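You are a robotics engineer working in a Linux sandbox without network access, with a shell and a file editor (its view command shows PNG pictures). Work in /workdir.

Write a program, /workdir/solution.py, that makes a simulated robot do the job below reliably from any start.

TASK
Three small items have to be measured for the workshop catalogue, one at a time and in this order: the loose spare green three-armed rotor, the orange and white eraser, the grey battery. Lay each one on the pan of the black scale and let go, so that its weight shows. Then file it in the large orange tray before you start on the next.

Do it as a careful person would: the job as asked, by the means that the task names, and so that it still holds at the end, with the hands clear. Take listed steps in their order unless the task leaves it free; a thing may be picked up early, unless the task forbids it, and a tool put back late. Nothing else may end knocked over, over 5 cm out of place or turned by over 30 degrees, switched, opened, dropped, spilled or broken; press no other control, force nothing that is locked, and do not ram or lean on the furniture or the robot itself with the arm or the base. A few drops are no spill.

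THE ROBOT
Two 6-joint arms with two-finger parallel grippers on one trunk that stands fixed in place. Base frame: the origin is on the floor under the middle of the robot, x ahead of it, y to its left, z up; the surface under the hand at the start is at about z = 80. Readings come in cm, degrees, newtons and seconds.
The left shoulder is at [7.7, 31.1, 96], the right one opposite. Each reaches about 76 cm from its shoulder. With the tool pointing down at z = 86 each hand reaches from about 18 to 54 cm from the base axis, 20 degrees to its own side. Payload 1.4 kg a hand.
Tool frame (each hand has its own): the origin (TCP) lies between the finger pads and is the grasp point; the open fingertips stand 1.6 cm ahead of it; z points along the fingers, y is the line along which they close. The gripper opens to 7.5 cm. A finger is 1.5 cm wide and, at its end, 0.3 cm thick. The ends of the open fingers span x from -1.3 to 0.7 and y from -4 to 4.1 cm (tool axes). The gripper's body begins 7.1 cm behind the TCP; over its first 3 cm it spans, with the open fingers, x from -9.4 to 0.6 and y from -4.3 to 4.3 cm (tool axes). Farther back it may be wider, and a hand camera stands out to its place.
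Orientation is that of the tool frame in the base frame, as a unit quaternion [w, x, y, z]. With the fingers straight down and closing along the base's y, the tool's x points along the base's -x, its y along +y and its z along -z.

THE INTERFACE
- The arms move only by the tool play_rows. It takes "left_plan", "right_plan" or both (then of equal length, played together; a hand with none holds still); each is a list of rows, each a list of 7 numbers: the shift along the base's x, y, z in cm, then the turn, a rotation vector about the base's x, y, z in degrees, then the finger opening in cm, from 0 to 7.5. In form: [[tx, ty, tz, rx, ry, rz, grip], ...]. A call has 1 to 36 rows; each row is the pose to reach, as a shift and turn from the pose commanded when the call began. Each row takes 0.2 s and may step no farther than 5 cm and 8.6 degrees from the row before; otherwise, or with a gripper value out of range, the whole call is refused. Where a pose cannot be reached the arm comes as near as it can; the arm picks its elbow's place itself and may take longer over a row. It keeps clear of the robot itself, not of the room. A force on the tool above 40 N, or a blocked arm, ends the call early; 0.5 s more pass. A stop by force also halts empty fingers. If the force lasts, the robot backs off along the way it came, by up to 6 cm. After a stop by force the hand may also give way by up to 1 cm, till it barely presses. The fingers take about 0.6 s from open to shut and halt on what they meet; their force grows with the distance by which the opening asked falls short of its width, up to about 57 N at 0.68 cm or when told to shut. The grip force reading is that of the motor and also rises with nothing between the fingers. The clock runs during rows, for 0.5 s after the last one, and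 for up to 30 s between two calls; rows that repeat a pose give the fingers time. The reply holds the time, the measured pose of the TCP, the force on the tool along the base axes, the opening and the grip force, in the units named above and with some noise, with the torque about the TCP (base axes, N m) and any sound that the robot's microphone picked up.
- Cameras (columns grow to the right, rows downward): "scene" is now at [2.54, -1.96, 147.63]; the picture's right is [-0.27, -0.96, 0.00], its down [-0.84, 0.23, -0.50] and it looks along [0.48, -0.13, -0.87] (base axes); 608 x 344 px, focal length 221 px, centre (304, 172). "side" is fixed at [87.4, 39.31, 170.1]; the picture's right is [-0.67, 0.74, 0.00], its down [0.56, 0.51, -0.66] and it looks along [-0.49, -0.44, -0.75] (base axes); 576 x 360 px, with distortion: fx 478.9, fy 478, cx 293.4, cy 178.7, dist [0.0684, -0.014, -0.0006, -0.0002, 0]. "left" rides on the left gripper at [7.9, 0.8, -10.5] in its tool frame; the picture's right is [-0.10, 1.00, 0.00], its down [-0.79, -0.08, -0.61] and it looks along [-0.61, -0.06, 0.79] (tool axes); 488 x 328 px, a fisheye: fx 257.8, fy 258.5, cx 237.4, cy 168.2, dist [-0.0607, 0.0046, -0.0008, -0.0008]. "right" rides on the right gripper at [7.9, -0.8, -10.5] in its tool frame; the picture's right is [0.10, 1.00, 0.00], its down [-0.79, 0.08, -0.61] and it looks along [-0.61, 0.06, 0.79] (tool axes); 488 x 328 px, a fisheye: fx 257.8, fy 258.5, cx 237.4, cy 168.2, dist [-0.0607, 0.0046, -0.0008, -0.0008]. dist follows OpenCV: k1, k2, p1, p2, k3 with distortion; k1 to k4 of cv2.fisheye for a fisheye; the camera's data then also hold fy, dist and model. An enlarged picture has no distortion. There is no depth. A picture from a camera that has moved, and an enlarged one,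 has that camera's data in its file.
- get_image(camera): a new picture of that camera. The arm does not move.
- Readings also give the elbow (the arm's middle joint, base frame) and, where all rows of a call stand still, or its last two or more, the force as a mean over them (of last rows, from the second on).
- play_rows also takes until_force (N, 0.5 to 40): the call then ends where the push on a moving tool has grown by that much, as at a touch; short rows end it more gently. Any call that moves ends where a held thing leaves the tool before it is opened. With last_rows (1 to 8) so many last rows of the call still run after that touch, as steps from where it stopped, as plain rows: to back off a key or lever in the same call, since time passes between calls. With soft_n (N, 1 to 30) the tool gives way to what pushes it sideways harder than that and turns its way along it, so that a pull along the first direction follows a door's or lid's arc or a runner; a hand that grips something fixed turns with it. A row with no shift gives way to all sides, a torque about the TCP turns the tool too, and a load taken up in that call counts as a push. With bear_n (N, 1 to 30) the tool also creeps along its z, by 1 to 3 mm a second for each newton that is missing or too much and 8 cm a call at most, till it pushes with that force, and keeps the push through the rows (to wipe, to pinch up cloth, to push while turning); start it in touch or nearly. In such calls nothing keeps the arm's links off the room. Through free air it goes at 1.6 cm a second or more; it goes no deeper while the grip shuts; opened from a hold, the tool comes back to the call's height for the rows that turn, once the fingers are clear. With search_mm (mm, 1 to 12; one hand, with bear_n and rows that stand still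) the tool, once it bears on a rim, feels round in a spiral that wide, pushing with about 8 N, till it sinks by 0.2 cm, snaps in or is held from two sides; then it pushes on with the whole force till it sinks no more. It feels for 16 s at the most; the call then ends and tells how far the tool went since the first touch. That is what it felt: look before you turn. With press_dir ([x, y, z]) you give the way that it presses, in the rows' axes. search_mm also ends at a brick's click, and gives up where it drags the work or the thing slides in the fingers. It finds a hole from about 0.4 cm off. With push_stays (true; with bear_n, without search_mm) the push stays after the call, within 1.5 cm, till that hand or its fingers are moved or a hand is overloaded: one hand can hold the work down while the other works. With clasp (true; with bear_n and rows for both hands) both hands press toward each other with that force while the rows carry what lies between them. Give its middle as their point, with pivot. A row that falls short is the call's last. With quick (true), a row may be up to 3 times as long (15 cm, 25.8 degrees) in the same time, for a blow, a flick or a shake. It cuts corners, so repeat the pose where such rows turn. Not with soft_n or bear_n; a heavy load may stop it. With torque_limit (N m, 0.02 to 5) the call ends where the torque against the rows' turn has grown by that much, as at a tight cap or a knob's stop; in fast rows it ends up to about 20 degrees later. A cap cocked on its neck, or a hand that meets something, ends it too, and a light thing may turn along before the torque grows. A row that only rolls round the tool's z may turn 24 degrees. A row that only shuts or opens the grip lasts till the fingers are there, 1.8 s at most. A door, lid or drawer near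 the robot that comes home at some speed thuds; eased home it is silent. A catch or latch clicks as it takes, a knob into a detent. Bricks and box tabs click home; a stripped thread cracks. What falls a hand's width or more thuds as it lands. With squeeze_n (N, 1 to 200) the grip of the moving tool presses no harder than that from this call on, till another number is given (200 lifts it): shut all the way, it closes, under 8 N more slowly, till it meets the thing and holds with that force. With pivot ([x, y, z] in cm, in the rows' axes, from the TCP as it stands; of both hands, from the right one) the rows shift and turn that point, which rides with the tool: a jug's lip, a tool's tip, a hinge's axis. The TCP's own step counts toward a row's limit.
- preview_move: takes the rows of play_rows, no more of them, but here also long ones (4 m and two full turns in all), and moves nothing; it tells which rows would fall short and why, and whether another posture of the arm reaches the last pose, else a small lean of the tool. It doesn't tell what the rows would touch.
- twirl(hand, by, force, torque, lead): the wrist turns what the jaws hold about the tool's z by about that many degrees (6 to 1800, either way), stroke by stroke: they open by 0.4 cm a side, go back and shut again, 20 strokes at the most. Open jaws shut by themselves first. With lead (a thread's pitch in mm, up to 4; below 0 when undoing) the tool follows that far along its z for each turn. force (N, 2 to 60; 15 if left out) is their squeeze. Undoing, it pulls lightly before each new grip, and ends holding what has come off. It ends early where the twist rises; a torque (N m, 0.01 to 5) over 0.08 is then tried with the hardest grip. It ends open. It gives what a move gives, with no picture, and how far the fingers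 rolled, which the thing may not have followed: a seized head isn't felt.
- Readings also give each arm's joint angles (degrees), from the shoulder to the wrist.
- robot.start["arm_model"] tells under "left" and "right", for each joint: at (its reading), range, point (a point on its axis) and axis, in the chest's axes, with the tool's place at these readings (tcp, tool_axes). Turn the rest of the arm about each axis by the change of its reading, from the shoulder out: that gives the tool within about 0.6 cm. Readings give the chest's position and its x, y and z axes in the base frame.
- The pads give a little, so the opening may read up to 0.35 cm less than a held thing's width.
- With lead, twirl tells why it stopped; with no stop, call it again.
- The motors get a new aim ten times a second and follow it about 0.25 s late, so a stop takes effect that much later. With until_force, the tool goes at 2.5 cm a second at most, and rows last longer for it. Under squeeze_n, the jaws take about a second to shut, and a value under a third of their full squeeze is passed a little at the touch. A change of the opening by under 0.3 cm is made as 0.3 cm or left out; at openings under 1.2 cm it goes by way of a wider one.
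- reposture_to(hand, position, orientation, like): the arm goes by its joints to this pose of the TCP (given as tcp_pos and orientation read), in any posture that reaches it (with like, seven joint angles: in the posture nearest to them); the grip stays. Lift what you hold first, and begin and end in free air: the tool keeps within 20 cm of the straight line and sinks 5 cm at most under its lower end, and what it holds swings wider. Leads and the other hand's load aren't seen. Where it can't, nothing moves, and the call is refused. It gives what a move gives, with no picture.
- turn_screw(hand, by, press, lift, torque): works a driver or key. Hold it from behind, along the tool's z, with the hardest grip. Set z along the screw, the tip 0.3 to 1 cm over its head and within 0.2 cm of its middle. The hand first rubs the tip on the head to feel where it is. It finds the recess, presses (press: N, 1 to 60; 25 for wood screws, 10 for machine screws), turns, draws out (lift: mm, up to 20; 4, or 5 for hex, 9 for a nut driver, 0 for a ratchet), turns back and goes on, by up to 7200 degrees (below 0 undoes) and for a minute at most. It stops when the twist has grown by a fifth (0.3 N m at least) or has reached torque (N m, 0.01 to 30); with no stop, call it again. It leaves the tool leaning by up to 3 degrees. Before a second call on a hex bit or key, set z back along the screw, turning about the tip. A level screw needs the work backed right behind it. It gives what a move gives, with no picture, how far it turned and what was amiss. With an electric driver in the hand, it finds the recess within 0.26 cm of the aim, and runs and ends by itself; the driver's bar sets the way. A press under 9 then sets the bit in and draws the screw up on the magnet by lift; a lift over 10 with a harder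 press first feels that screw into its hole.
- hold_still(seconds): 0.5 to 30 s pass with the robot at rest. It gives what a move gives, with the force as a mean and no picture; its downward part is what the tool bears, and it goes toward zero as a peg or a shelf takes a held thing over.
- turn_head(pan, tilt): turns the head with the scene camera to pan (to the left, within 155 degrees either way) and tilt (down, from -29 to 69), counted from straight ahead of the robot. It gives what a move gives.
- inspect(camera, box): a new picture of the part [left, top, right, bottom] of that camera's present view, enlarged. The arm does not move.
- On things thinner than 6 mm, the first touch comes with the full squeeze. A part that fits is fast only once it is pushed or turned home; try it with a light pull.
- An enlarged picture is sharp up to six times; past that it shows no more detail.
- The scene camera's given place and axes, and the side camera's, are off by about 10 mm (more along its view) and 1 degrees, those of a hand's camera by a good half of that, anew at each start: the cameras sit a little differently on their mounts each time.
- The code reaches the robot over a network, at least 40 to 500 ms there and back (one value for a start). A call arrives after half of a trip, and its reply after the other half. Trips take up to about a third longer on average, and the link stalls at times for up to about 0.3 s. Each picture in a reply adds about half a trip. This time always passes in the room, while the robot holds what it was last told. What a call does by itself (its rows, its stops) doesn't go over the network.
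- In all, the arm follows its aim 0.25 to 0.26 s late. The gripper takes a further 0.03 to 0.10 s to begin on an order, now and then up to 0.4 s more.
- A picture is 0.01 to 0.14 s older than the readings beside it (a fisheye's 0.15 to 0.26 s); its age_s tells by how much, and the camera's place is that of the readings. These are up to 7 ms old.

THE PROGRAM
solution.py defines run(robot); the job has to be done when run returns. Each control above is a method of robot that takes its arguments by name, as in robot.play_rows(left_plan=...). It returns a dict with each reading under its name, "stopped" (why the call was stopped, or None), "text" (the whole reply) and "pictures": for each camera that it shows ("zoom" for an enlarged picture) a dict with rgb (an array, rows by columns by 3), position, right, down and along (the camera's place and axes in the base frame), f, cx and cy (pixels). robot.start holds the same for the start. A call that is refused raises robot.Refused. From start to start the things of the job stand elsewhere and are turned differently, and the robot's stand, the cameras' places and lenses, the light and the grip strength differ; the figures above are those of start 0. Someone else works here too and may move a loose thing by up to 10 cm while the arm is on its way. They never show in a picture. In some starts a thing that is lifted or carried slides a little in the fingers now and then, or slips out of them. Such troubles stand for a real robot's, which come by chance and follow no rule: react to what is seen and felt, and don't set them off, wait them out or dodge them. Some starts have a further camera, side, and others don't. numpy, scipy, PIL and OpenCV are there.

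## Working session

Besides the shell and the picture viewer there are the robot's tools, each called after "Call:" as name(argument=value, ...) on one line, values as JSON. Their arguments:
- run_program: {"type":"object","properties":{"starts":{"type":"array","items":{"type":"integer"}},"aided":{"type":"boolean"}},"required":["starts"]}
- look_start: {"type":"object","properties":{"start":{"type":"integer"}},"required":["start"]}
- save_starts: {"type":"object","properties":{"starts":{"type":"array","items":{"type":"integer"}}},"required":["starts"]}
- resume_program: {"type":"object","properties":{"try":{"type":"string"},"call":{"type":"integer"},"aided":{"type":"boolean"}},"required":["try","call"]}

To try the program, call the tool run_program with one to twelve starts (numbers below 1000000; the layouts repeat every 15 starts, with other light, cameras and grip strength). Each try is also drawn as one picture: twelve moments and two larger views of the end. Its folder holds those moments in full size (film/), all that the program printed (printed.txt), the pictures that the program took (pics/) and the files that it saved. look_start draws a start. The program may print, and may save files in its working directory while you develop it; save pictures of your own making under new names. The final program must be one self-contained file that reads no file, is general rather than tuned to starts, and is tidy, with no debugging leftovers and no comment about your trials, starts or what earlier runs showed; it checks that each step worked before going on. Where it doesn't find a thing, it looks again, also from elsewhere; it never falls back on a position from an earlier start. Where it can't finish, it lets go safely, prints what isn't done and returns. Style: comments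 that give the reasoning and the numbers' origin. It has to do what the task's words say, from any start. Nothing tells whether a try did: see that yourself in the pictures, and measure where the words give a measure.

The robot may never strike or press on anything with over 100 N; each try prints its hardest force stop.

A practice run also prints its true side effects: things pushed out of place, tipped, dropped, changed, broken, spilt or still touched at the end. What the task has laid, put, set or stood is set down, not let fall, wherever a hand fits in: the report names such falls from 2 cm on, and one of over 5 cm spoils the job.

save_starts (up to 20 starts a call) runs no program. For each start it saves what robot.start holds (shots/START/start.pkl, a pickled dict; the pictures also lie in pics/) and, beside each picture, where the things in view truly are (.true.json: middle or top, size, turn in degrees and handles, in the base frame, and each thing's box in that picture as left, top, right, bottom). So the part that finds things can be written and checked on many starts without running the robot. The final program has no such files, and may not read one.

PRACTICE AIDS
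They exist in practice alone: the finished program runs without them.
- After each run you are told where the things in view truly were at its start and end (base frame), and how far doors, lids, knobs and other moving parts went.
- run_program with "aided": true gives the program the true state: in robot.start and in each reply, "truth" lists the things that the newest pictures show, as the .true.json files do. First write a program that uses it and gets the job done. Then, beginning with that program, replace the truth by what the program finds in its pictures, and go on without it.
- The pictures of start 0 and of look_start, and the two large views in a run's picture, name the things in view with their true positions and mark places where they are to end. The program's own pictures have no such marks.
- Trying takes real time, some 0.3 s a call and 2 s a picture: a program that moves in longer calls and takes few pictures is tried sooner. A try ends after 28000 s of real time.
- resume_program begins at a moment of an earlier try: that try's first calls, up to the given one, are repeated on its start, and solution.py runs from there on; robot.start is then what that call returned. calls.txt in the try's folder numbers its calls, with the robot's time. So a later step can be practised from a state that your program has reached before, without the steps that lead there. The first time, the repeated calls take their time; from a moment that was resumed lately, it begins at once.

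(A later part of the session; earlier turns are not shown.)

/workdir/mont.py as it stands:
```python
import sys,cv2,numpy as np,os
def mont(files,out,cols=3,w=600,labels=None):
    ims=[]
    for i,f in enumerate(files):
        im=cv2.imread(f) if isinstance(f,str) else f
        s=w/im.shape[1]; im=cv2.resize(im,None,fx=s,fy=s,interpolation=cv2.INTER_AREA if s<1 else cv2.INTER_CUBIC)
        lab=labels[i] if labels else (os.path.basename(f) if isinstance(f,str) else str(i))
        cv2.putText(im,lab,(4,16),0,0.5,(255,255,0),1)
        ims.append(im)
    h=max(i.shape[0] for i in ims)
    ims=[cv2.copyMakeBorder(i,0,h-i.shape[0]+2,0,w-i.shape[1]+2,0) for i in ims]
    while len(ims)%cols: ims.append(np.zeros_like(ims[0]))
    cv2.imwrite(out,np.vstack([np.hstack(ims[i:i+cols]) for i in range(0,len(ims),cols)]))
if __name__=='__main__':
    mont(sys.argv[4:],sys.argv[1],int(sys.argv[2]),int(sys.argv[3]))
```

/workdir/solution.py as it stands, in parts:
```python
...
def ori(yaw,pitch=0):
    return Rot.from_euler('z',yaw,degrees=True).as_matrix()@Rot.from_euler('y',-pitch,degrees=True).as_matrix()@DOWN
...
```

View /workdir/v/a.png

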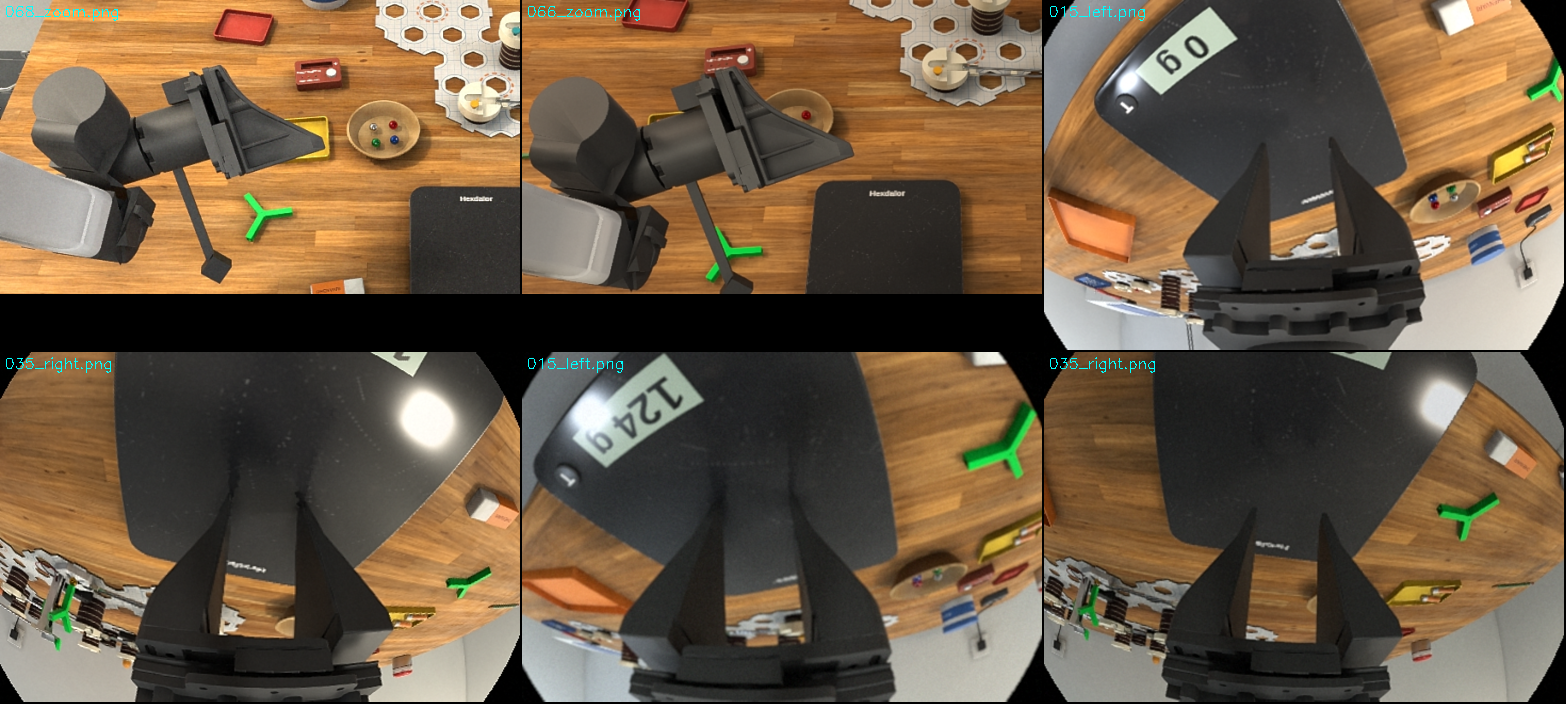

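```bash
cd /workdir; cat > aided1.py <<'E'
import numpy as np, pickle
from scipy.spatial.transform import Rotation
BENCH=80.0
TIP=np.array([-0.1,0,1.6])
def unit(deg): a=np.radians(deg); return np.array([np.cos(a),np.sin(a)])
def wrap(a): return (a+180)%360-180
def turn(axis,deg): return Rotation.from_rotvec(np.radians(deg)*np.asarray(axis,float)).as_matrix()
def attitude(yaw,lean): return turn([0,0,1],yaw)@turn([0,1,0],180-lean)
class Arm:
    def __init__(s,job,side):
        s.job,s.side=job,side; st=job.robot.start; m=st['arm_model'][side]
        k=[i for i,(a,b) in enumerate(m['range']) if b>a]
        C=np.array(st['chest axes']); o=np.array(st['chest position'])
        s.at=np.array(m['at'])[k]; s.range=np.array(m['range'])[k]
        s.points=o+np.array(m['point'])[k]@C; s.axes=np.array(m['axis'])[k]@C
        s.axes/=np.linalg.norm(s.axes,axis=1)[:,None]
        s.tcp0=o+np.array(m['tcp'])@C; s.R0=(np.array(m['tool_axes'])@C).T
        s.opening=st[side+'_gripper_width']; s.out=1 if side=='left' else -1
        s.cache={}
    def fk(s,q):
        R=np.eye(3);t=np.zeros(3);P=[];A=[]
        for Rj,p,a in zip(Rotation.from_rotvec(s.axes*np.radians(q-s.at)[:,None]).as_matrix(),s.points,s.axes):
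            P.append(R@p+t);A.append(R@a);t=t+R@(p-Rj@p);R=R@Rj
        return R@s.tcp0+t,R@s.R0,np.array(P),np.array(A)
    def radial(s,xy): d=np.asarray(xy)[:2]-s.points[0,:2]; return np.degrees(np.arctan2(d[1],d[0]))
    def reaches(s,xy,z,yaw,lean):
        key=(round(xy[0],1),round(xy[1],1),round(z,1),round(wrap(yaw)),lean)
        if key not in s.cache: s.cache[key]=s._reaches(xy,z,yaw,lean)
        return s.cache[key]
    def _reaches(s,xy,z,yaw,lean):
        if abs(wrap(yaw-s.radial(xy)))>112 or np.linalg.norm(xy-s.points[0,:2])>66: return False
        R=attitude(yaw,lean); p=np.r_[xy,z]-R@TIP
        q=s.at.copy(); q[0]+=(s.radial(xy)-s.radial(s.points[3]))*s.axes[0,2]
        q[5]=0
        lo,hi=s.range[:,0]+[5,5,20,4,5,8],s.range[:,1]-[5,5,5,4,5,8]
        for _ in range(14):
            pp,RR,P,A=s.fk(q)
            e=np.r_[p-pp,20*Rotation.from_matrix(R@RR.T).as_rotvec()]
            if np.linalg.norm(e)<0.15: return True
            J=np.vstack([np.cross(A,pp-P).T,20*A.T])
            dq=np.degrees(np.linalg.solve(J.T@J+0.5*np.eye(6),J.T@e))
            q=np.clip(q+dq*min(1,40/np.abs(dq).max()),lo,hi)
        return False
    def tool(s):
        r=s.job.reading; w,x,y,z=r[s.side+'_orientation']
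        return np.array(r[s.side+'_tcp_pos']),Rotation.from_quat([x,y,z,w]).as_matrix()
    def tip(s): p,R=s.tool(); return p+R@TIP
    def angles(s):
        p,R=s.tool(); yaw=np.degrees(np.arctan2(-R[0,1],R[1,1])); rad=s.radial(p)
        return rad+wrap(yaw-rad),np.degrees(np.arctan2(R[:2,2]@unit(yaw),-R[2,2]))
    def width(s): return s.job.reading[s.side+'_gripper_width']
    def play(s,rows,**kw):
        r=s.job.robot.play_rows(**{s.side+'_plan':[[*map(float,x),float(s.opening)] for x in rows]},**kw)
        s.job.reading=r
        if r['stopped']: print('   STOP',r['stopped'])
        return r
    def go(s,goal,yaw,lean,step=3.5):
        goal=np.array(goal,float); rad=s.radial(goal); yaw=rad+wrap(yaw-rad)
        while True:
            p0,R0=s.tool(); t0=s.tip(); y0,l0=s.angles()
            n=int(max(np.linalg.norm(goal-t0)/step,abs(yaw-y0)/6,abs(lean-l0)/3))+2
            rows=[]
            for i in range(1,min(n,24)+1):
                f=i/n; R=attitude(y0+f*(yaw-y0),l0+f*(lean-l0))
                rows.append([*(t0+f*(goal-t0)-R@TIP-p0),*Rotation.from_matrix(R@R0.T).as_rotvec(degrees=True)])
            r=s.play(rows)
            if r['stopped'] or n<=24: break
        s.job.dbg('go',goal,s.tip())
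        return not r['stopped']
    def shift(s,d,n=2):
        d=np.array(d,float); n=max(n,int(np.linalg.norm(d)/1.0)+1)
        return s.play([[*(d*(i+1)/n),0,0,0] for i in range(n)])
    def descend(s,xy,z):
        while s.tip()[2]-z>0.25:
            t=s.tip(); s.shift([*(xy-t[:2]),max(z-t[2],-1.5)]); s.job.dbg('desc',np.r_[xy,z],s.tip())
    def land(s,xy,z):
        stalled=0
        for k in range(14):
            t=s.tip(); s.shift([*np.clip(xy-t[:2],-.4,.4)*(stalled==0),-0.5]); d=t[2]-s.tip()[2]
            s.job.dbg('land %.2f F%s'%(d,s.job.reading[s.side+'_wrist_force']),np.r_[xy,z],s.tip())
            stalled=stalled+1 if d<0.15 else 0
            if stalled>=2: break
    def grip(s,w,**kw):
        s.opening=w; s.play([[0]*6],**kw)
    def park(s):
        t=s.tip(); y,l=s.angles()
        if t[2]<BENCH+7: s.go([*t[:2],BENCH+8],y,l,2)
        s.go([26,52*s.out,BENCH+16],20*s.out,15,4)
ITEMS={'rotor':('spare printed rotor without magnets',0.75),'eraser':('eraser',2.2),'battery':('grey battery',1.0)}
class Job:
    def __init__(s,robot):
        s.robot=robot; s.reading=robot.start; s.arms=[Arm(s,'left'),Arm(s,'right')]; s.data=[]; s.lines=[]
    def dbg(s,tag,goal,tip): s.lines.append('%6.1f %s goal %s err %s'%(s.reading['time'],tag,np.round(goal,1),np.round(tip-goal,2)))
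    def truth(s,name,key='centre'):
        for t in s.reading['truth']:
            if t['name']==name and key in t: return np.array(t[key]),t['yaw']
    def item(s,k):
        c,y=s.truth(ITEMS[k][0])
        return c,(y+180 if k=='rotor' else y)
    def keep(s,tag,r):
        s.data.append(dict(tag=tag,pic=next(iter(r['pictures'].values())),truth=r['truth'],reading={k:v for k,v in s.reading.items() if k not in('truth','pictures','text')}))
    def scene(s,tag,p,half):
        P=s.head; d=np.array(p)-P['position']; u=P['cx']+P['f']*(d@P['right'])/(d@P['along']); v=P['cy']+P['f']*(d@P['down'])/(d@P['along'])
        w=P['f']*half/(d@P['along']); h=w*344/608
        s.keep(tag,s.robot.inspect(camera='scene',box=[int(max(0,u-w)),int(max(0,v-h)),int(min(608,u+w)),int(min(344,v+h))]))
    def hand(s,tag,arm): s.keep(tag+' '+arm.side,s.robot.inspect(camera=arm.side,box=[120,10,356,246]))
    def grasps(s,k,c,y):
        if k=='rotor': return [(y+a+b,2.0*(1 if b==0 else -1),a+b) for a in(0,120,240) for b in(0,180)]
        return [(y+b,0,b) for b in(0,180)]
    def carry(s,k,arm,z0,z1,spots):
        c,y=s.item(k); best=None
        for lean in (15,20,25,30,35):
            for gy,off,rel in s.grasps(k,c,y):
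                g=c[:2]+off*unit(gy)
                if not arm.reaches(g,z0+4.5,gy,lean): continue
                for cost,xy,iy in spots:
                    py=iy+rel; p=xy+off*unit(py)
                    cost+=lean/10+abs(wrap(gy-arm.radial(g)))/90+abs(wrap(py-arm.radial(p)))/90
                    if best and cost>=best[0]: continue
                    if arm.reaches(p,BENCH+4.5,py,lean): best=(cost,lean,gy,off,rel,p,py)
        print(k,arm.side,'plan',best)
        _,lean,gy,off,rel,p,py=best
        w=ITEMS[k][1]
        for attempt in range(3):
            c,y=s.item(k); gy=y+rel; g=c[:2]+off*unit(gy)
            arm.opening=w+2.0
            arm.go([*g,z0+7],gy,lean); arm.go([*g,z0+4.5],gy,lean)
            s.hand('hover '+k,arm)
            c2,y2=s.item(k)
            if np.linalg.norm(c2-c)<0.3: break
            print('MOVED',k,c,y,c2,y2)
        arm.descend(g,z0+2.0); s.hand('low '+k,arm)
        arm.land(g,z0); s.hand('down '+k,arm)
        print('  landed',np.round(arm.tip()-np.r_[g,z0],2),'item moved',np.round(s.item(k)[0]-c,1))
        arm.grip(0,squeeze_n=25)
        print('  width',arm.width(),'item-tip',np.round(s.item(k)[0]-arm.tip(),2),'yaw err',round(wrap(s.item(k)[1]+rel-arm.angles()[0]),1))
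        arm.shift([0,0,BENCH+5.0-z0],4)
        print('  lifted tip z %.2f'%arm.tip()[2],'item',s.item(k)[0],arm.width())
        s.hand('held '+k,arm)
        ok=arm.go([*p,BENCH+4.2],py,lean,2)
        tl=[t['tilt'] for t in s.reading['truth'] if t['name']==ITEMS[k][0]]
        print('  carried',ok,arm.width(),'item-tip',np.round(s.item(k)[0]-arm.tip(),2),'tilt',tl,'yaw err',round(wrap(s.item(k)[1]+rel-arm.angles()[0]),1))
        s.scene('arm over '+k,[*p,z1],24); s.keep('fish '+k,s.robot.get_image(camera=arm.side))
        if arm.width()<0.5*w:
            arm.grip(w+2); arm.park(); return False
        arm.descend(p,z1+1.5); arm.land(p,z1)
        a=s.item(k)[0]; print('  set',np.round(arm.tip()-np.r_[p,z1],2),a)
        arm.grip(w+1.6); b=s.item(k)[0]; arm.shift([0,0,4],4); c=s.item(k)[0]; arm.park()
        print('  released',b,c,s.item(k)[0])
        return True
    def run(s):
        for a in s.arms: a.park()
        s.robot.turn_head(pan=0,tilt=60); r=s.robot.get_image(camera='scene'); s.head=r['pictures']['scene']; s.keep('scene',r)
        for y in (25,-5,-35): s.scene('tile',[42,y,BENCH],34)
        L,R=s.arms
        for n,k in enumerate(ITEMS):
            for tries in range(3):
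                pan,_=s.truth('bench scale pan','top')
                if n: s.scene('tile',[*s.item(k)[0]],34)
                spots=[(np.hypot(dx,dy)*.5+(abs(np.sin(np.radians(a)))*2 if k=='battery' else 0),pan[:2]+[dx,dy],a) for dx in(0,-1.2,-2.4) for dy in(0,1.2,2.4,-1.2) for a in range(0,360,20)]
                spots.sort(key=lambda x:x[0])
                if s.carry(k,L,s.item(k)[0][2]-.5 if tries else BENCH,pan[2],spots): break
            s.scene('on pan '+k,pan,24)
            for tries in range(3):
                tray,ty=s.truth('orange block tray','top')
                if unit(ty)[0]>0: ty+=180
                xy=tray[:2]+unit(ty)*[4.3,-2,-6][n]
                spots=[(0,xy,a) for a in (range(0,360,20) if k=='rotor' else (ty+90,ty-90))]
                if s.carry(k,R,s.item(k)[0][2]-.5 if tries else pan[2],tray[2],spots): break
            s.scene('in tray '+k,tray,24)
def run(robot):
    j=Job(robot)
    try: j.run()
    finally:
        pickle.dump(j.data,open('data.pkl','wb')); open('moves.txt','w').write('\n'.join(j.lines))
        print('\n'*1+'.'*1500)
E
python3 - <<'E'
import pickle,time,numpy as np
import aided1 as A, kin
class Rb: start=pickle.load(open('/workdir/shots/0/start.pkl','rb'))
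j=A.Job(Rb); print(np.allclose(A.attitude(20,10),kin.ori(20,10)))
t=time.time()
for arm,xy in [(0,(53.2,11.9)),(0,(45,-3.5)),(0,(24.7,13.8)),(1,(47.3,1.8)),(1,(61,-24)),(0,(26,52)),(0,(24,31))]:
  for lean in (15,25,35):
    print(arm,xy,lean,''.join('#' if j.arms[arm].reaches(np.array(xy),85,y,lean) else '.' for y in range(-180,181,15)))
print((time.time()-t)/21/25)
E
sed -i "s/print('\\\\n'\*1+'.'\*1500)/pass/" aided1.py; tail -3 aided1.py; cp aided1.py solution.py
```

```text
True
0 (53.2, 11.9) 15 .....############........
0 (53.2, 11.9) 25 .....############........
0 (53.2, 11.9) 35 .....############........
0 (45, -3.5) 15 ....###########..........
0 (45, -3.5) 25 ....###########..........
0 (45, -3.5) 35 ....###########..........
0 (24.7, 13.8) 15 ...##############........
0 (24.7, 13.8) 25 ...#############.........
0 (24.7, 13.8) 35 ....############.........
1 (47.3, 1.8) 15 ..........##########.....
1 (47.3, 1.8) 25 ..........##########.....
1 (47.3, 1.8) 35 ..........##########.....
1 (61, -24) 15 .........................
1 (61, -24) 25 .........########........
1 (61, -24) 35 ........#########........
0 (26, 52) 15 ........###############..
0 (26, 52) 25 .........#############...
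0 (26, 52) 35 .........#############...
0 (24, 31) 15 ......##############.....
0 (24, 31) 25 ......#############......
0 (24, 31) 35 .......###########.......
0.0006099151429675874
    finally:
        pickle.dump(j.data,open('data.pkl','wb')); open('moves.txt','w').write('\n'.join(j.lines))
        pass
```

Call:
run_program(starts=[0,7], aided=true)

```text
start 0: the program ran to its end; ended at 235 s after 185 calls; force stops 0; side effects: none; picture: runs/005_start0/film.png
truly, at the start (base frame, cm): spare printed rotor without magnets middle [53.2, 11.9, 80.5], turned -97.0 degrees; bench scale pan top [47.3, -6.1, 81.8], turned -90.0 degrees; orange block tray top [49.5, -35.0, 80.2], turned -133.0 degrees; eraser middle [34.3, 11.1, 80.6], turned 98.0 degrees; grey battery middle [34.7, 18.5, 80.5], turned 41.0 degrees; bench scale tare button middle [36.9, -11.6, 81.9], slid to -0.0 (shut 0.0, open 0.2); bench scale middle [45.5, -6.1, 80.9], turned -90.0 degrees; orange block tray middle [49.5, -35.0, 80.8], turned -133.0 degrees; pencil middle [57.8, 49.5, 80.4], turned -85.0 degrees; yellow release key middle [68.6, -6.1, 83.8], slid to -0.0 (shut 0.0, open 0.5); blue ball middle [64.3, 4.4, 81.1], turned -90.0 degrees; green ball middle [63.8, 6.9, 81.1], turned -90.0 degrees; start tile middle [70.0, -7.0, 82.5], turned -90.0 degrees; medium rail middle [70.0, -16.0, 81.8], turned -90.0 degrees; wooden ball dish middle [65.5, 5.9, 81.1], turned -90.0 degrees; riser block middle [70.0, -7.0, 80.6], turned -150.0 degrees
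truly, at the end (base frame, cm): spare printed rotor without magnets middle [47.3, -36.9, 80.7], turned 162.0 degrees; bench scale pan top [47.3, -6.1, 81.8], turned -90.0 degrees; orange block tray top [50.5, -33.9, 80.2], turned -134.0 degrees; eraser middle [51.0, -32.2, 80.8], turned 141.0 degrees; grey battery middle [54.1, -29.8, 80.7], turned -41.0 degrees; orange block tray middle [50.5, -33.9, 80.8], turned -134.0 degrees; pencil middle [57.8, 49.5, 80.4], turned -85.0 degrees; bench scale tare button middle [36.9, -11.6, 81.9], slid to -0.0 (shut 0.0, open 0.2)
truly, parts that move: bench scale tare button slides from 0 (shut) to 2 (open) mm: -0 at the start, -0 to -0 on the way, -0 at the end; yellow release key slides from 0 (shut) to 5 (open) mm: -0 at the start, -0 to -0 on the way, -0 at the end; green lever turns from 0 (shut) to 360 (open) degrees: -0 at the start, -0 to -0 on the way, -0 at the end
] item moved [0. 0. 0.]
  width 0.7 item-tip [1.5  1.47 0.33] yaw err -1.3
  lifted tip z 82.26 item [52.2 12.6 82.3] 0.7
  carried True 0.7 item-tip [ 1.97 -0.55  0.01] tilt [2] yaw err -0.3
  set [ 0.28 -0.29  0.53] [48.1 -5.5 82.3]
  released [48.1 -5.5 82.3] [48.1 -5.5 82.3] [48.1 -5.5 82.3]
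rotor right plan (np.float64(1.7007529796258727), 15, 20.0, 2.0, 0, array([ 48.44679229, -38.8288612 ]), 340)
  landed [ 0.17 -0.03  0.6 ] item moved [ 0.  -0.1  0. ]
  width 0.7 item-tip [-1.85 -1.58 -0.08] yaw err 3.6
  lifted tip z 84.10 item [47.8 -6.5 84. ] 0.7
  carried True 0.7 item-tip [-2.14  1.03 -0.05] tilt [3] yaw err 3.3
  set [ 0.05 -0.08  0.47] [ 46.3 -37.9  80.7]
  released [ 46.5 -37.6  80.7] [ 46.5 -37.6  80.7] [ 46.5 -37.6  80.7]
eraser left plan (np.float64(2.5491949785035803), 20, 278.0, 0, 180, array([47.3, -6.1]), 320)
  landed [ 0.09 -0.01  0.16] item moved [0. 0. 0.]
  width 3.25 item-tip [-0.25  0.02  0.48] yaw err 0.4
  lifted tip z 83.00 item [33.9 11.2 83.1] 2.13
  carried True 2.13 item-tip [ 0.34 -0.06 -0.04] tilt [3] yaw err 0.3
  set [ 0.39 -0.34  1.37] [48.1 -6.5 83.1]
  released [48.  -6.4 82.4] [48.  -6.4 82.4] [48.  -6.4 82.4]
eraser right plan (np.float64(2.7248978697066386), 15, 318.0, 0, 180, array([ 51.06399672, -33.2372926 ]), -43.0)
  landed [0.04 0.02 0.57] item moved [ 0.  -0.1  0. ]
  width 2.15 item-tip [-0.53 -0.5   0.04] yaw err 1.6
  lifted tip z 84.02 item [47.2 -7.  84. ] 2.15
  carried True 2.15 item-tip [-0.8   0.59 -0.01] tilt [4] yaw err 1.9
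  set [ 0.18 -0.03  0.56] [ 50.4 -32.7  80.8]
  released [ 50.6 -32.5  80.8] [ 50.5 -32.6  80.8] [ 50.5 -32.6  80.8]
battery left plan (np.float64(3.1550965133901157), 20, 41.0, 0, 0, array([47.3, -6.1]), 0)
  landed [ 0.03 -0.02  0.11] item moved [0. 0. 0.]
  width 0.92 item-tip [-0.13  0.08  0.38] yaw err -0.8
  lifted tip z 83.06 item [34.1 18.8 83.3] 0.92
  carried True 0.92 item-tip [-0.01  0.11 -0.01] tilt [2] yaw err -0.6
  set [ 0.05 -0.02  0.54] [47.2 -6.  82.3]
  released [47.2 -6.  82.3] [47.2 -6.  82.3] [47.2 -6.  82.3]
battery right plan (np.float64(2.3237474276501313), 15, 0.0, 0, 0, array([ 54.16795022, -30.0839612 ]), -44.0)
  landed [0.07 0.07 0.56] item moved [0. 0. 0.]
  width 0.92 item-tip [-0.04 -0.88  0.05] yaw err 2.9
  lifted tip z 83.56 item [46.6 -7.  83.5] 0.92
  carried True 0.92 item-tip [-0.52  0.16  0.07] tilt [57] yaw err 2.9
  set [ 0.05 -0.03  0.41] [ 53.7 -30.   80.8]
  released [ 54.1 -29.8  80.7] [ 54.1 -29.8  80.7] [ 54.1 -29.8  80.7]

start 7: the program crashed; ended at 112 s after 102 calls; force stops 0; side effects: scale tare was pressed out of turn; picture: runs/005_start7/film.png
truly, at the start (base frame, cm): spare printed rotor without magnets middle [53.2, 18.5, 80.5], turned -49.0 degrees; bench scale pan top [47.3, 1.8, 81.8], turned -90.0 degrees; orange block tray top [54.9, -23.8, 80.2], turned 2.0 degrees; eraser middle [42.3, 15.5, 80.6], turned -53.0 degrees; grey battery middle [34.9, 17.9, 80.5], turned 0.0 degrees; bench scale tare button middle [36.9, -3.7, 81.9], slid to -0.0 (shut 0.0, open 0.2); bench scale middle [45.5, 1.8, 80.9], turned -90.0 degrees; orange battery middle [62.7, 29.1, 80.7], turned -86.0 degrees; green ball middle [63.8, 14.8, 81.1], turned -90.0 degrees; blue ball middle [64.3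, 12.3, 81.1], turned -90.0 degrees; yellow battery tray middle [64.5, 26.8, 80.5], turned -84.0 degrees; wooden ball dish middle [65.5, 13.8, 81.1], turned -90.0 degrees; silver ball middle [66.4, 15.2, 81.1], turned -90.0 degrees; orange battery middle [65.8, 29.1, 80.7], turned -98.0 degrees; red ball middle [66.9, 12.5, 81.1], turned -90.0 degrees; orange block tray middle [54.9, -23.8, 80.8], turned 2.0 degrees
truly, at the end (base frame, cm): spare printed rotor without magnets middle [50.9, -23.7, 80.7], turned -119.0 degrees; bench scale pan top [47.3, 1.8, 81.8], turned -90.0 degrees; orange block tray top [54.9, -24.1, 80.2], turned 2.0 degrees; eraser middle [47.1, 2.1, 82.4], turned -41.0 degrees; grey battery middle [34.9, 17.9, 80.5], turned 0.0 degrees; pencil middle [57.8, 54.5, 80.4], turned -85.0 degrees; orange block tray middle [54.9, -24.1, 80.8], turned 2.0 degrees
truly, parts that move: bench scale tare button slides from 0 (shut) to 2 (open) mm: -0 at the start, -0 to 2 on the way, -0 at the end; test key slides from 0 (shut) to 3 (open) mm: -0 at the start, -0 to -0 on the way, -0 at the end; yellow release key slides from 0 (shut) to 5 (open) mm: -0 at the start, -0 to -0 on the way, -0 at the end; green lever turns from 0 (shut) to 360 (open) degrees: -0 at the start, -0 to -0 on the way, -0 at the end
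rotor left plan (np.float64(1.8243304962945697), 15, 371.0, 2.0, 240, array([48.83208889,  0.51442478]), 320)
  landed [0.04 0.01 0.17] item moved [0. 0. 0.]
  width 0.7 item-tip [-2.12  0.55  0.34] yaw err -1.2
  lifted tip z 82.26 item [52.4 19.8 82.5] 0.7
  carried True 0.7 item-tip [-1.13  2.05  0.1 ] tilt [2] yaw err -0.3
  set [ 0.3  -0.17  1.39] [48.   2.4 83.3]
  released [48.   2.5 82.3] [48.   2.5 82.3] [48.   2.5 82.3]
rotor right plan (np.float64(1.7945791726983897), 15, 380.0, -2.0, 300, array([ 48.60261944, -23.95006784]), 360)
MOVED rotor [48.   2.5 82.3] 80.0 [42.9  1.3 82.3] 80.0
MOVED rotor [42.9  1.3 82.3] 80.0 [38.7  0.3 82.3] 80.0
  landed [0.03 0.01 0.65] item moved [0. 0. 0.]
  width 0.73 item-tip [ 2.14  0.19 -0.14] yaw err 1.0
  lifted tip z 83.13 item [38.5 -0.9 82.7] 0.71
  carried True 0.71 item-tip [ 2.07  0.6  -0.06] tilt [3] yaw err 0.9
  set [0.2  0.05 0.46] [ 50.8 -23.4  80.8]
  released [ 50.9 -23.7  80.7] [ 50.9 -23.7  80.7] [ 50.9 -23.7  80.7]
eraser left plan (np.float64(1.909689189067534), 15, -53.0, 0, 0, array([47.3,  1.8]), 320)
  landed [0.05 0.01 0.12] item moved [0. 0. 0.]
  width 2.14 item-tip [-0.05  0.13  0.49] yaw err 0.2
  lifted tip z 82.87 item [41.8 15.9 83.2] 2.12
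  carried True 2.12 item-tip [-0.04  0.25  0.28] tilt [1] yaw err -0.7
  set [ 0.02 -0.01  0.25] [47.3  2.  82.4]
  released [47.1  2.1 82.4] [47.1  2.1 82.4] [47.1  2.1 82.4]
eraser right plan None
Traceback (most recent call last):
  File "solution.py", line 173, in run
    try: j.run()
         ~~~~~^^
  File "solution.py", line 169, in run
    if s.carry(k,R,s.item(k)[0][2]-.5 if tries else pan[2],tray[2],spots): break
       ~~~~~~~^^^^^^^^^^^^^^^^^^^^^^^^^^^^^^^^^^^^^^^^^^^^^^^^^^^^^^^^^^^
  File "solution.py", line 122, in carry
    _,lean,gy,off,rel,p,py=best
    ^^^^^^^^^^^^^^^^^^^^^^
TypeError: cannot unpack non-iterable NoneType object
```

```bash
cd /workdir; sed -n 5,48p runs/005_start0/moves.txt | cut -c1-120; echo; grep -n "" runs/005_start0/moves.txt | sed -n 66,80p | cut -c1-120; python3 - <<'E'
import pickle,cv2
from mont import mont
D=pickle.load(open('runs/005_start7/data.pkl','rb'))
print([d['tag'] for d in D])
sel=D[1:17]
mont([d['pic']['rgb'][:,:,::-1].copy() for d in sel],'v/a.png',4,440,[d['tag'] for d in sel])
E
```

```text
  14.6 desc goal [51.4 11.1 82. ] err [-0.03  0.05  1.06]
  15.7 desc goal [51.4 11.1 82. ] err [ 0.   -0.02  0.05]
  17.1 land 0.45 F[0.6, -0.3, 1.3] goal [51.4 11.1 80. ] err [ 0.12 -0.08  1.6 ]
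  18.2 land 0.55 F[3.3, -1.4, 1.4] goal [51.4 11.1 80. ] err [-0.01 -0.07  1.05]
  19.4 land 0.46 F[3.4, -2.5, 0.4] goal [51.4 11.1 80. ] err [0.11 0.01 0.59]
  20.6 land 0.34 F[4.4, -2.5, 4.6] goal [51.4 11.1 80. ] err [0.03 0.01 0.26]
  21.7 land 0.03 F[2.0, -0.6, 4.8] goal [51.4 11.1 80. ] err [ 0.02 -0.01  0.23]
  22.8 land 0.02 F[1.6, -1.5, 6.4] goal [51.4 11.1 80. ] err [ 0.02 -0.03  0.21]
  30.3 go goal [45.8 -4.8 84.2] err [ 0.47 -0.04  1.69]
  31.9 desc goal [45.8 -4.8 83.3] err [-0.3   0.46 -0.49]
  33.0 land -0.83 F[-6.4, 5.2, -0.2] goal [45.8 -4.8 81.8] err [ 0.27 -0.15  1.84]
  34.1 land 0.19 F[2.9, -3.5, 0.7] goal [45.8 -4.8 81.8] err [ 0.41 -0.24  1.65]
  35.2 land 0.99 F[7.1, -6.1, 3.0] goal [45.8 -4.8 81.8] err [ 0.19 -0.13  0.66]
  36.4 land 0.07 F[6.4, -3.9, 2.7] goal [45.8 -4.8 81.8] err [ 0.17 -0.15  0.59]
  37.5 land 0.06 F[6.3, -3.6, 4.6] goal [45.8 -4.8 81.8] err [ 0.28 -0.29  0.53]
  41.6 go goal [45.6 -4.8 88. ] err [-0.05  0.12  0.14]
  45.8 go goal [26. 52. 96.] err [-0.3  -0.42 -0.41]
  50.2 go goal [50.  -4.8 88.8] err [-0.05 -0.25  0.19]
  51.4 go goal [50.  -4.8 86.3] err [0.05 0.09 0.2 ]
  53.0 desc goal [50.  -4.8 83.8] err [0.15 0.04 1.19]
  54.1 desc goal [50.  -4.8 83.8] err [ 0.01  0.04 -0.13]
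  55.5 land 0.28 F[5.4, 2.8, 4.3] goal [50.  -4.8 81.8] err [0.12 0.06 1.59]
  56.6 land 0.59 F[-0.8, -1.2, 1.8] goal [50.  -4.8 81.8] err [-0.1   0.02  1.  ]
  57.7 land 0.26 F[3.3, 0.7, 1.8] goal [50.  -4.8 81.8] err [0.07 0.11 0.74]
  58.8 land 0.07 F[7.1, 4.1, 5.3] goal [50.  -4.8 81.8] err [0.14 0.   0.68]
  59.9 land 0.08 F[1.9, 2.1, 5.8] goal [50.  -4.8 81.8] err [ 0.17 -0.03  0.6 ]
  68.3 go goal [ 48.4 -38.8  84.2] err [-0.1  -0.1  -0.35]
  70.0 desc goal [ 48.4 -38.8  81.7] err [ 0.56 -0.17  1.44]
  71.1 desc goal [ 48.4 -38.8  81.7] err [-0.08  0.02 -0.1 ]
  72.2 land 0.46 F[-0.5, -0.2, 2.0] goal [ 48.4 -38.8  80.2] err [ 0.01 -0.    0.94]
  73.3 land 0.39 F[2.7, -0.5, 3.6] goal [ 48.4 -38.8  80.2] err [ 0.05 -0.04  0.55]
  74.4 land 0.05 F[1.2, 0.4, 5.4] goal [ 48.4 -38.8  80.2] err [ 0.06 -0.    0.5 ]
  75.5 land 0.03 F[1.7, 0.3, 6.5] goal [ 48.4 -38.8  80.2] err [ 0.05 -0.08  0.47]
  79.9 go goal [ 47.8 -38.8  88. ] err [0.18 0.15 0.23]
  82.2 go goal [ 26. -52.  96.] err [ 0.21 -0.25  0.69]
  87.4 go goal [34.3 11.1 87. ] err [0.01 0.58 0.47]
  88.5 go goal [34.3 11.1 84.5] err [ 0.13 -0.05  0.09]
  89.8 desc goal [34.3 11.1 82. ] err [-0.04 -0.17  1.04]
  91.0 desc goal [34.3 11.1 82. ] err [ 0.03 -0.15 -0.11]
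  92.4 land 0.48 F[-0.7, -0.5, 2.3] goal [34.3 11.1 80. ] err [-0.04 -0.03  1.41]
  93.5 land 0.50 F[-2.5, -0.6, 2.1] goal [34.3 11.1 80. ] err [-0.03  0.    0.91]
  94.6 land 0.51 F[-1.0, -1.1, 3.9] goal [34.3 11.1 80. ] err [0.03 0.02 0.4 ]
  95.7 land 0.18 F[-0.9, -1.0, 3.2] goal [34.3 11.1 80. ] err [0.08 0.01 0.22]
  96.8 land 0.03 F[-0.6, 1.0, 8.3] goal [34.3 11.1 80. ] err [ 0.05 -0.04  0.19]

66: 145.2 desc goal [ 51.1 -33.2  81.7] err [ 0.42 -0.05  1.44]
67: 146.3 desc goal [ 51.1 -33.2  81.7] err [-0.05  0.08 -0.09]
68: 147.4 land 0.46 F[-0.6, 0.0, 2.1] goal [ 51.1 -33.2  80.2] err [ 0.07 -0.07  0.95]
69: 148.6 land 0.29 F[1.5, 0.6, 3.7] goal [ 51.1 -33.2  80.2] err [ 0.08 -0.05  0.66]
70: 149.7 land 0.04 F[6.4, 0.8, 4.8] goal [ 51.1 -33.2  80.2] err [ 0.11 -0.02  0.62]
71: 150.8 land 0.06 F[2.6, 0.9, 6.5] goal [ 51.1 -33.2  80.2] err [ 0.18 -0.03  0.56]
72: 155.2 go goal [ 50.3 -33.3  88. ] err [ 0.3   0.15 -0.01]
73: 157.7 go goal [ 26. -52.  96.] err [-0.03 -0.17  0.35]
74: 161.3 go goal [34.7 18.5 87. ] err [-0.21 -0.34 -0.26]
75: 162.6 go goal [34.7 18.5 84.5] err [ 0.13 -0.15  0.45]
76: 164.1 desc goal [34.7 18.5 82. ] err [ 0.11 -0.07  1.48]
77: 165.1 desc goal [34.7 18.5 82. ] err [-0.09  0.12 -0.06]
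78: 166.6 land 0.59 F[-1.5, 1.3, 2.2] goal [34.7 18.5 80. ] err [0.   0.05 1.35]
79: 167.7 land 0.47 F[0.5, 0.4, 1.9] goal [34.7 18.5 80. ] err [ 0.17 -0.06  0.88]
80: 168.8 land 0.37 F[-0.8, -0.8, 1.9] goal [34.7 18.5 80. ] err [-0.08  0.08  0.51]
['scene', 'tile', 'tile', 'tile', 'hover rotor left', 'low rotor left', 'down rotor left', 'held rotor left', 'arm over rotor', 'fish rotor', 'on pan rotor', 'hover rotor right', 'hover rotor right', 'hover rotor right', 'low rotor right', 'down rotor right', 'held rotor right', 'arm over rotor', 'fish rotor', 'in tray rotor', 'tile', 'hover eraser left', 'low eraser left', 'down eraser left', 'held eraser left', 'arm over eraser', 'fish eraser', 'on pan eraser']
```

View /workdir/v/a.png

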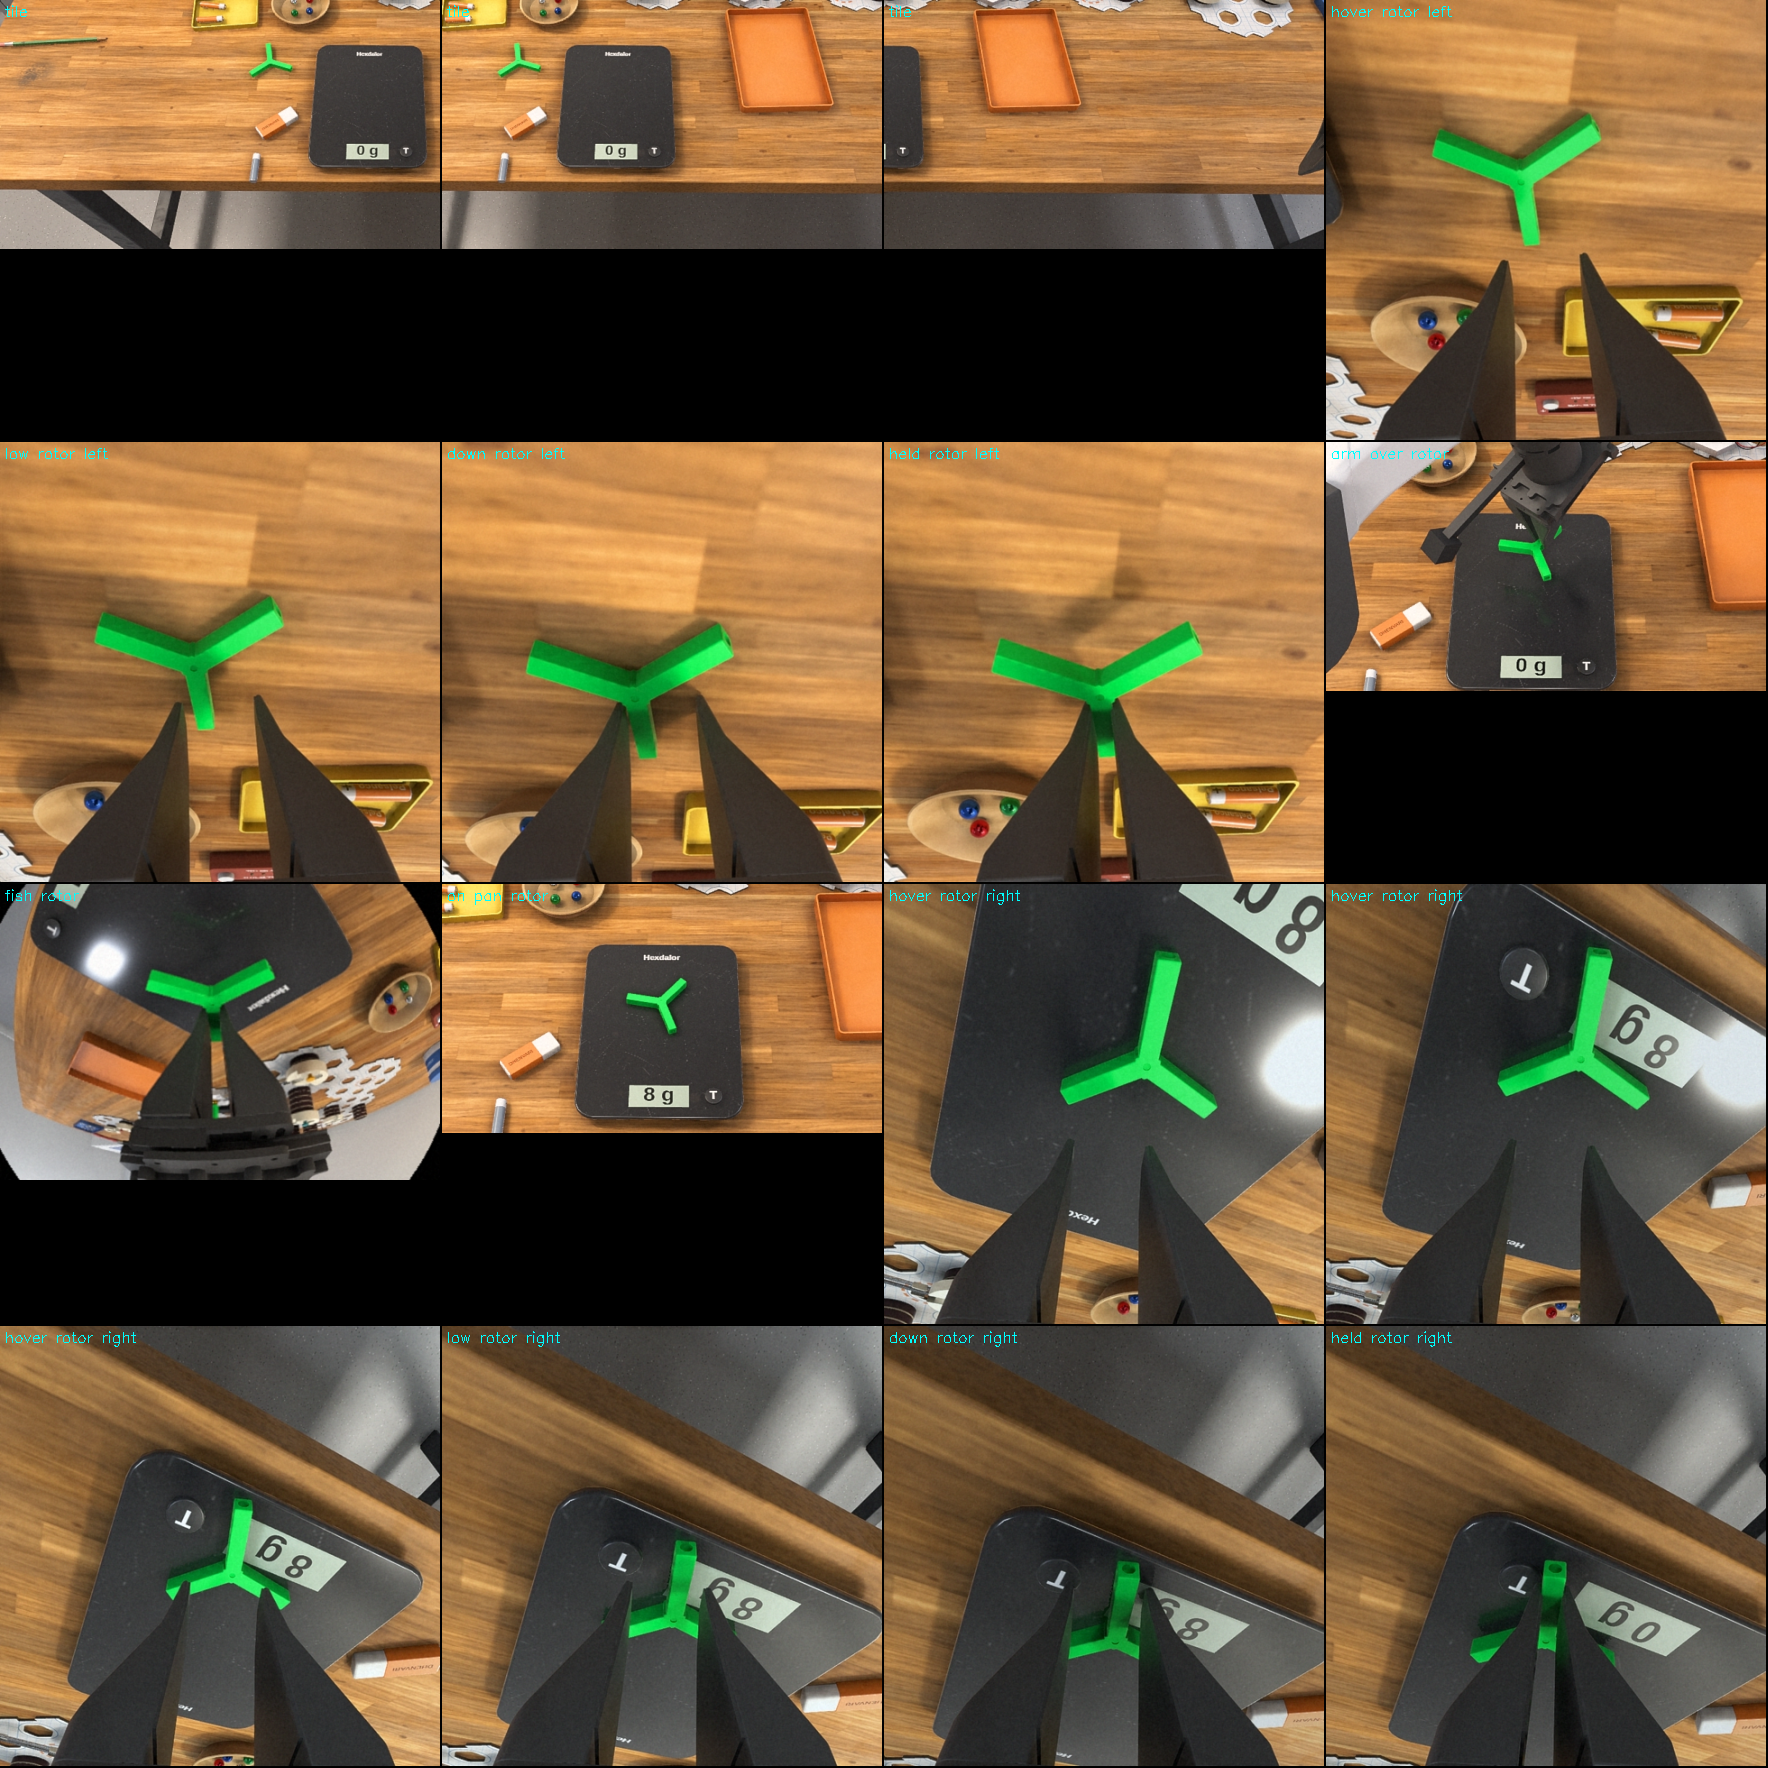

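```bash
cd /workdir; python3 - <<'E'
s=open('aided1.py').read()
s=s.replace("BENCH=80.0","BENCH=80.0\nOUT=[]\ndef print(*a): OUT.append(' '.join(map(str,a)))")
s=s.replace("if np.linalg.norm(e)<0.15: return True","if np.linalg.norm(e)<0.15: return q[2]")
s=s.replace("""        s.job.reading=r
""","""        s.job.reading=r; s.job.trace.append((rows[-1],s.side,s.opening,{k:v for k,v in r.items() if k not in('pictures',)}))
""")
s=s.replace("s.data=[];","s.data=[]; s.trace=[];")
a=s.index("    def land(");b=s.index("    def grip(")
s=s[:a]+'''    def land(s,xy,z):
        lag=0
        for k in range(16):
            t=s.tip(); across=unit(s.radial(t)+90)
            s.shift([*(across*np.clip((xy-t[:2])@across,-.3,.3)*(lag==0)),-0.4]); d=t[2]-s.tip()[2]
            lag=0 if d>0.25 else lag+0.4-d
            s.job.dbg('land %.2f F%s el %s'%(d,s.job.reading[s.side+'_wrist_force'],s.job.reading[s.side+'_joint angles'][3]),np.r_[xy,z],s.tip())
            if lag>(0.6 if s.tip()[2]<z+0.9 else 2.0): break
        s.shift([0,0,lag+0.4]); s.job.dbg('relieve F%s'%s.job.reading[s.side+'_wrist_force'],np.r_[xy,z],s.tip())
'''+s[b:]
s=s.replace("if not arm.reaches(g,z0+4.5,gy,lean): continue","e0=arm.reaches(g,z0+4.5,gy,lean)\n                if not e0: continue")
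s=s.replace("cost+=lean/10+","cost+=max(0,50-e0)/10+lean/10+")
s=s.replace("if arm.reaches(p,BENCH+4.5,py,lean): best=(cost,lean,gy,off,rel,p,py)","e1=arm.reaches(p,BENCH+4.5,py,lean)\n                    cost+=max(0,50-e1)/10\n                    if e1 and (not best or cost<best[0]): best=(cost,lean,gy,off,rel,p,py)")
s=s.replace("arm.shift([0,0,BENCH+5.0-z0],4)","arm.shift([0,0,BENCH+4.5-z0],4)")
s=s.replace("arm.descend(p,z1+1.5)","arm.go([*p,BENCH+4.2],py,lean,2); arm.descend(p,z1+1.8)")
s=s.replace("spots=[(0,xy,a) for a in (range(0,360,20) if k=='rotor' else (ty+90,ty-90))]","""spots=[(0,xy,a) for a in (range(0,360,20) if k=='rotor' else (ty+90,ty-90))]
                spots+=[(5,tray[:2]+unit(ty+90)*(-3.5,3.5)[n%2],a) for a in range(0,360,20)]""")
s=s.replace("for attempt in range(3):","for attempt in range(5):")
s=s.replace("        pass","        open('out.txt','w').write('\\n'.join(OUT)); pickle.dump(j.trace,open('trace.pkl','wb'))")
s=s.replace("if arm.width()<0.5*w:\n            arm.grip(w+2); arm.park(); return False","if arm.width()<0.5*w or not ok:\n            arm.grip(w+2); arm.park(); print('  LOST',s.item(k)); return False")
open('aided1.py','w').write(s)
E
cp aided1.py solution.py; python3 -c "import solution"
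```

```text
(no output)
```

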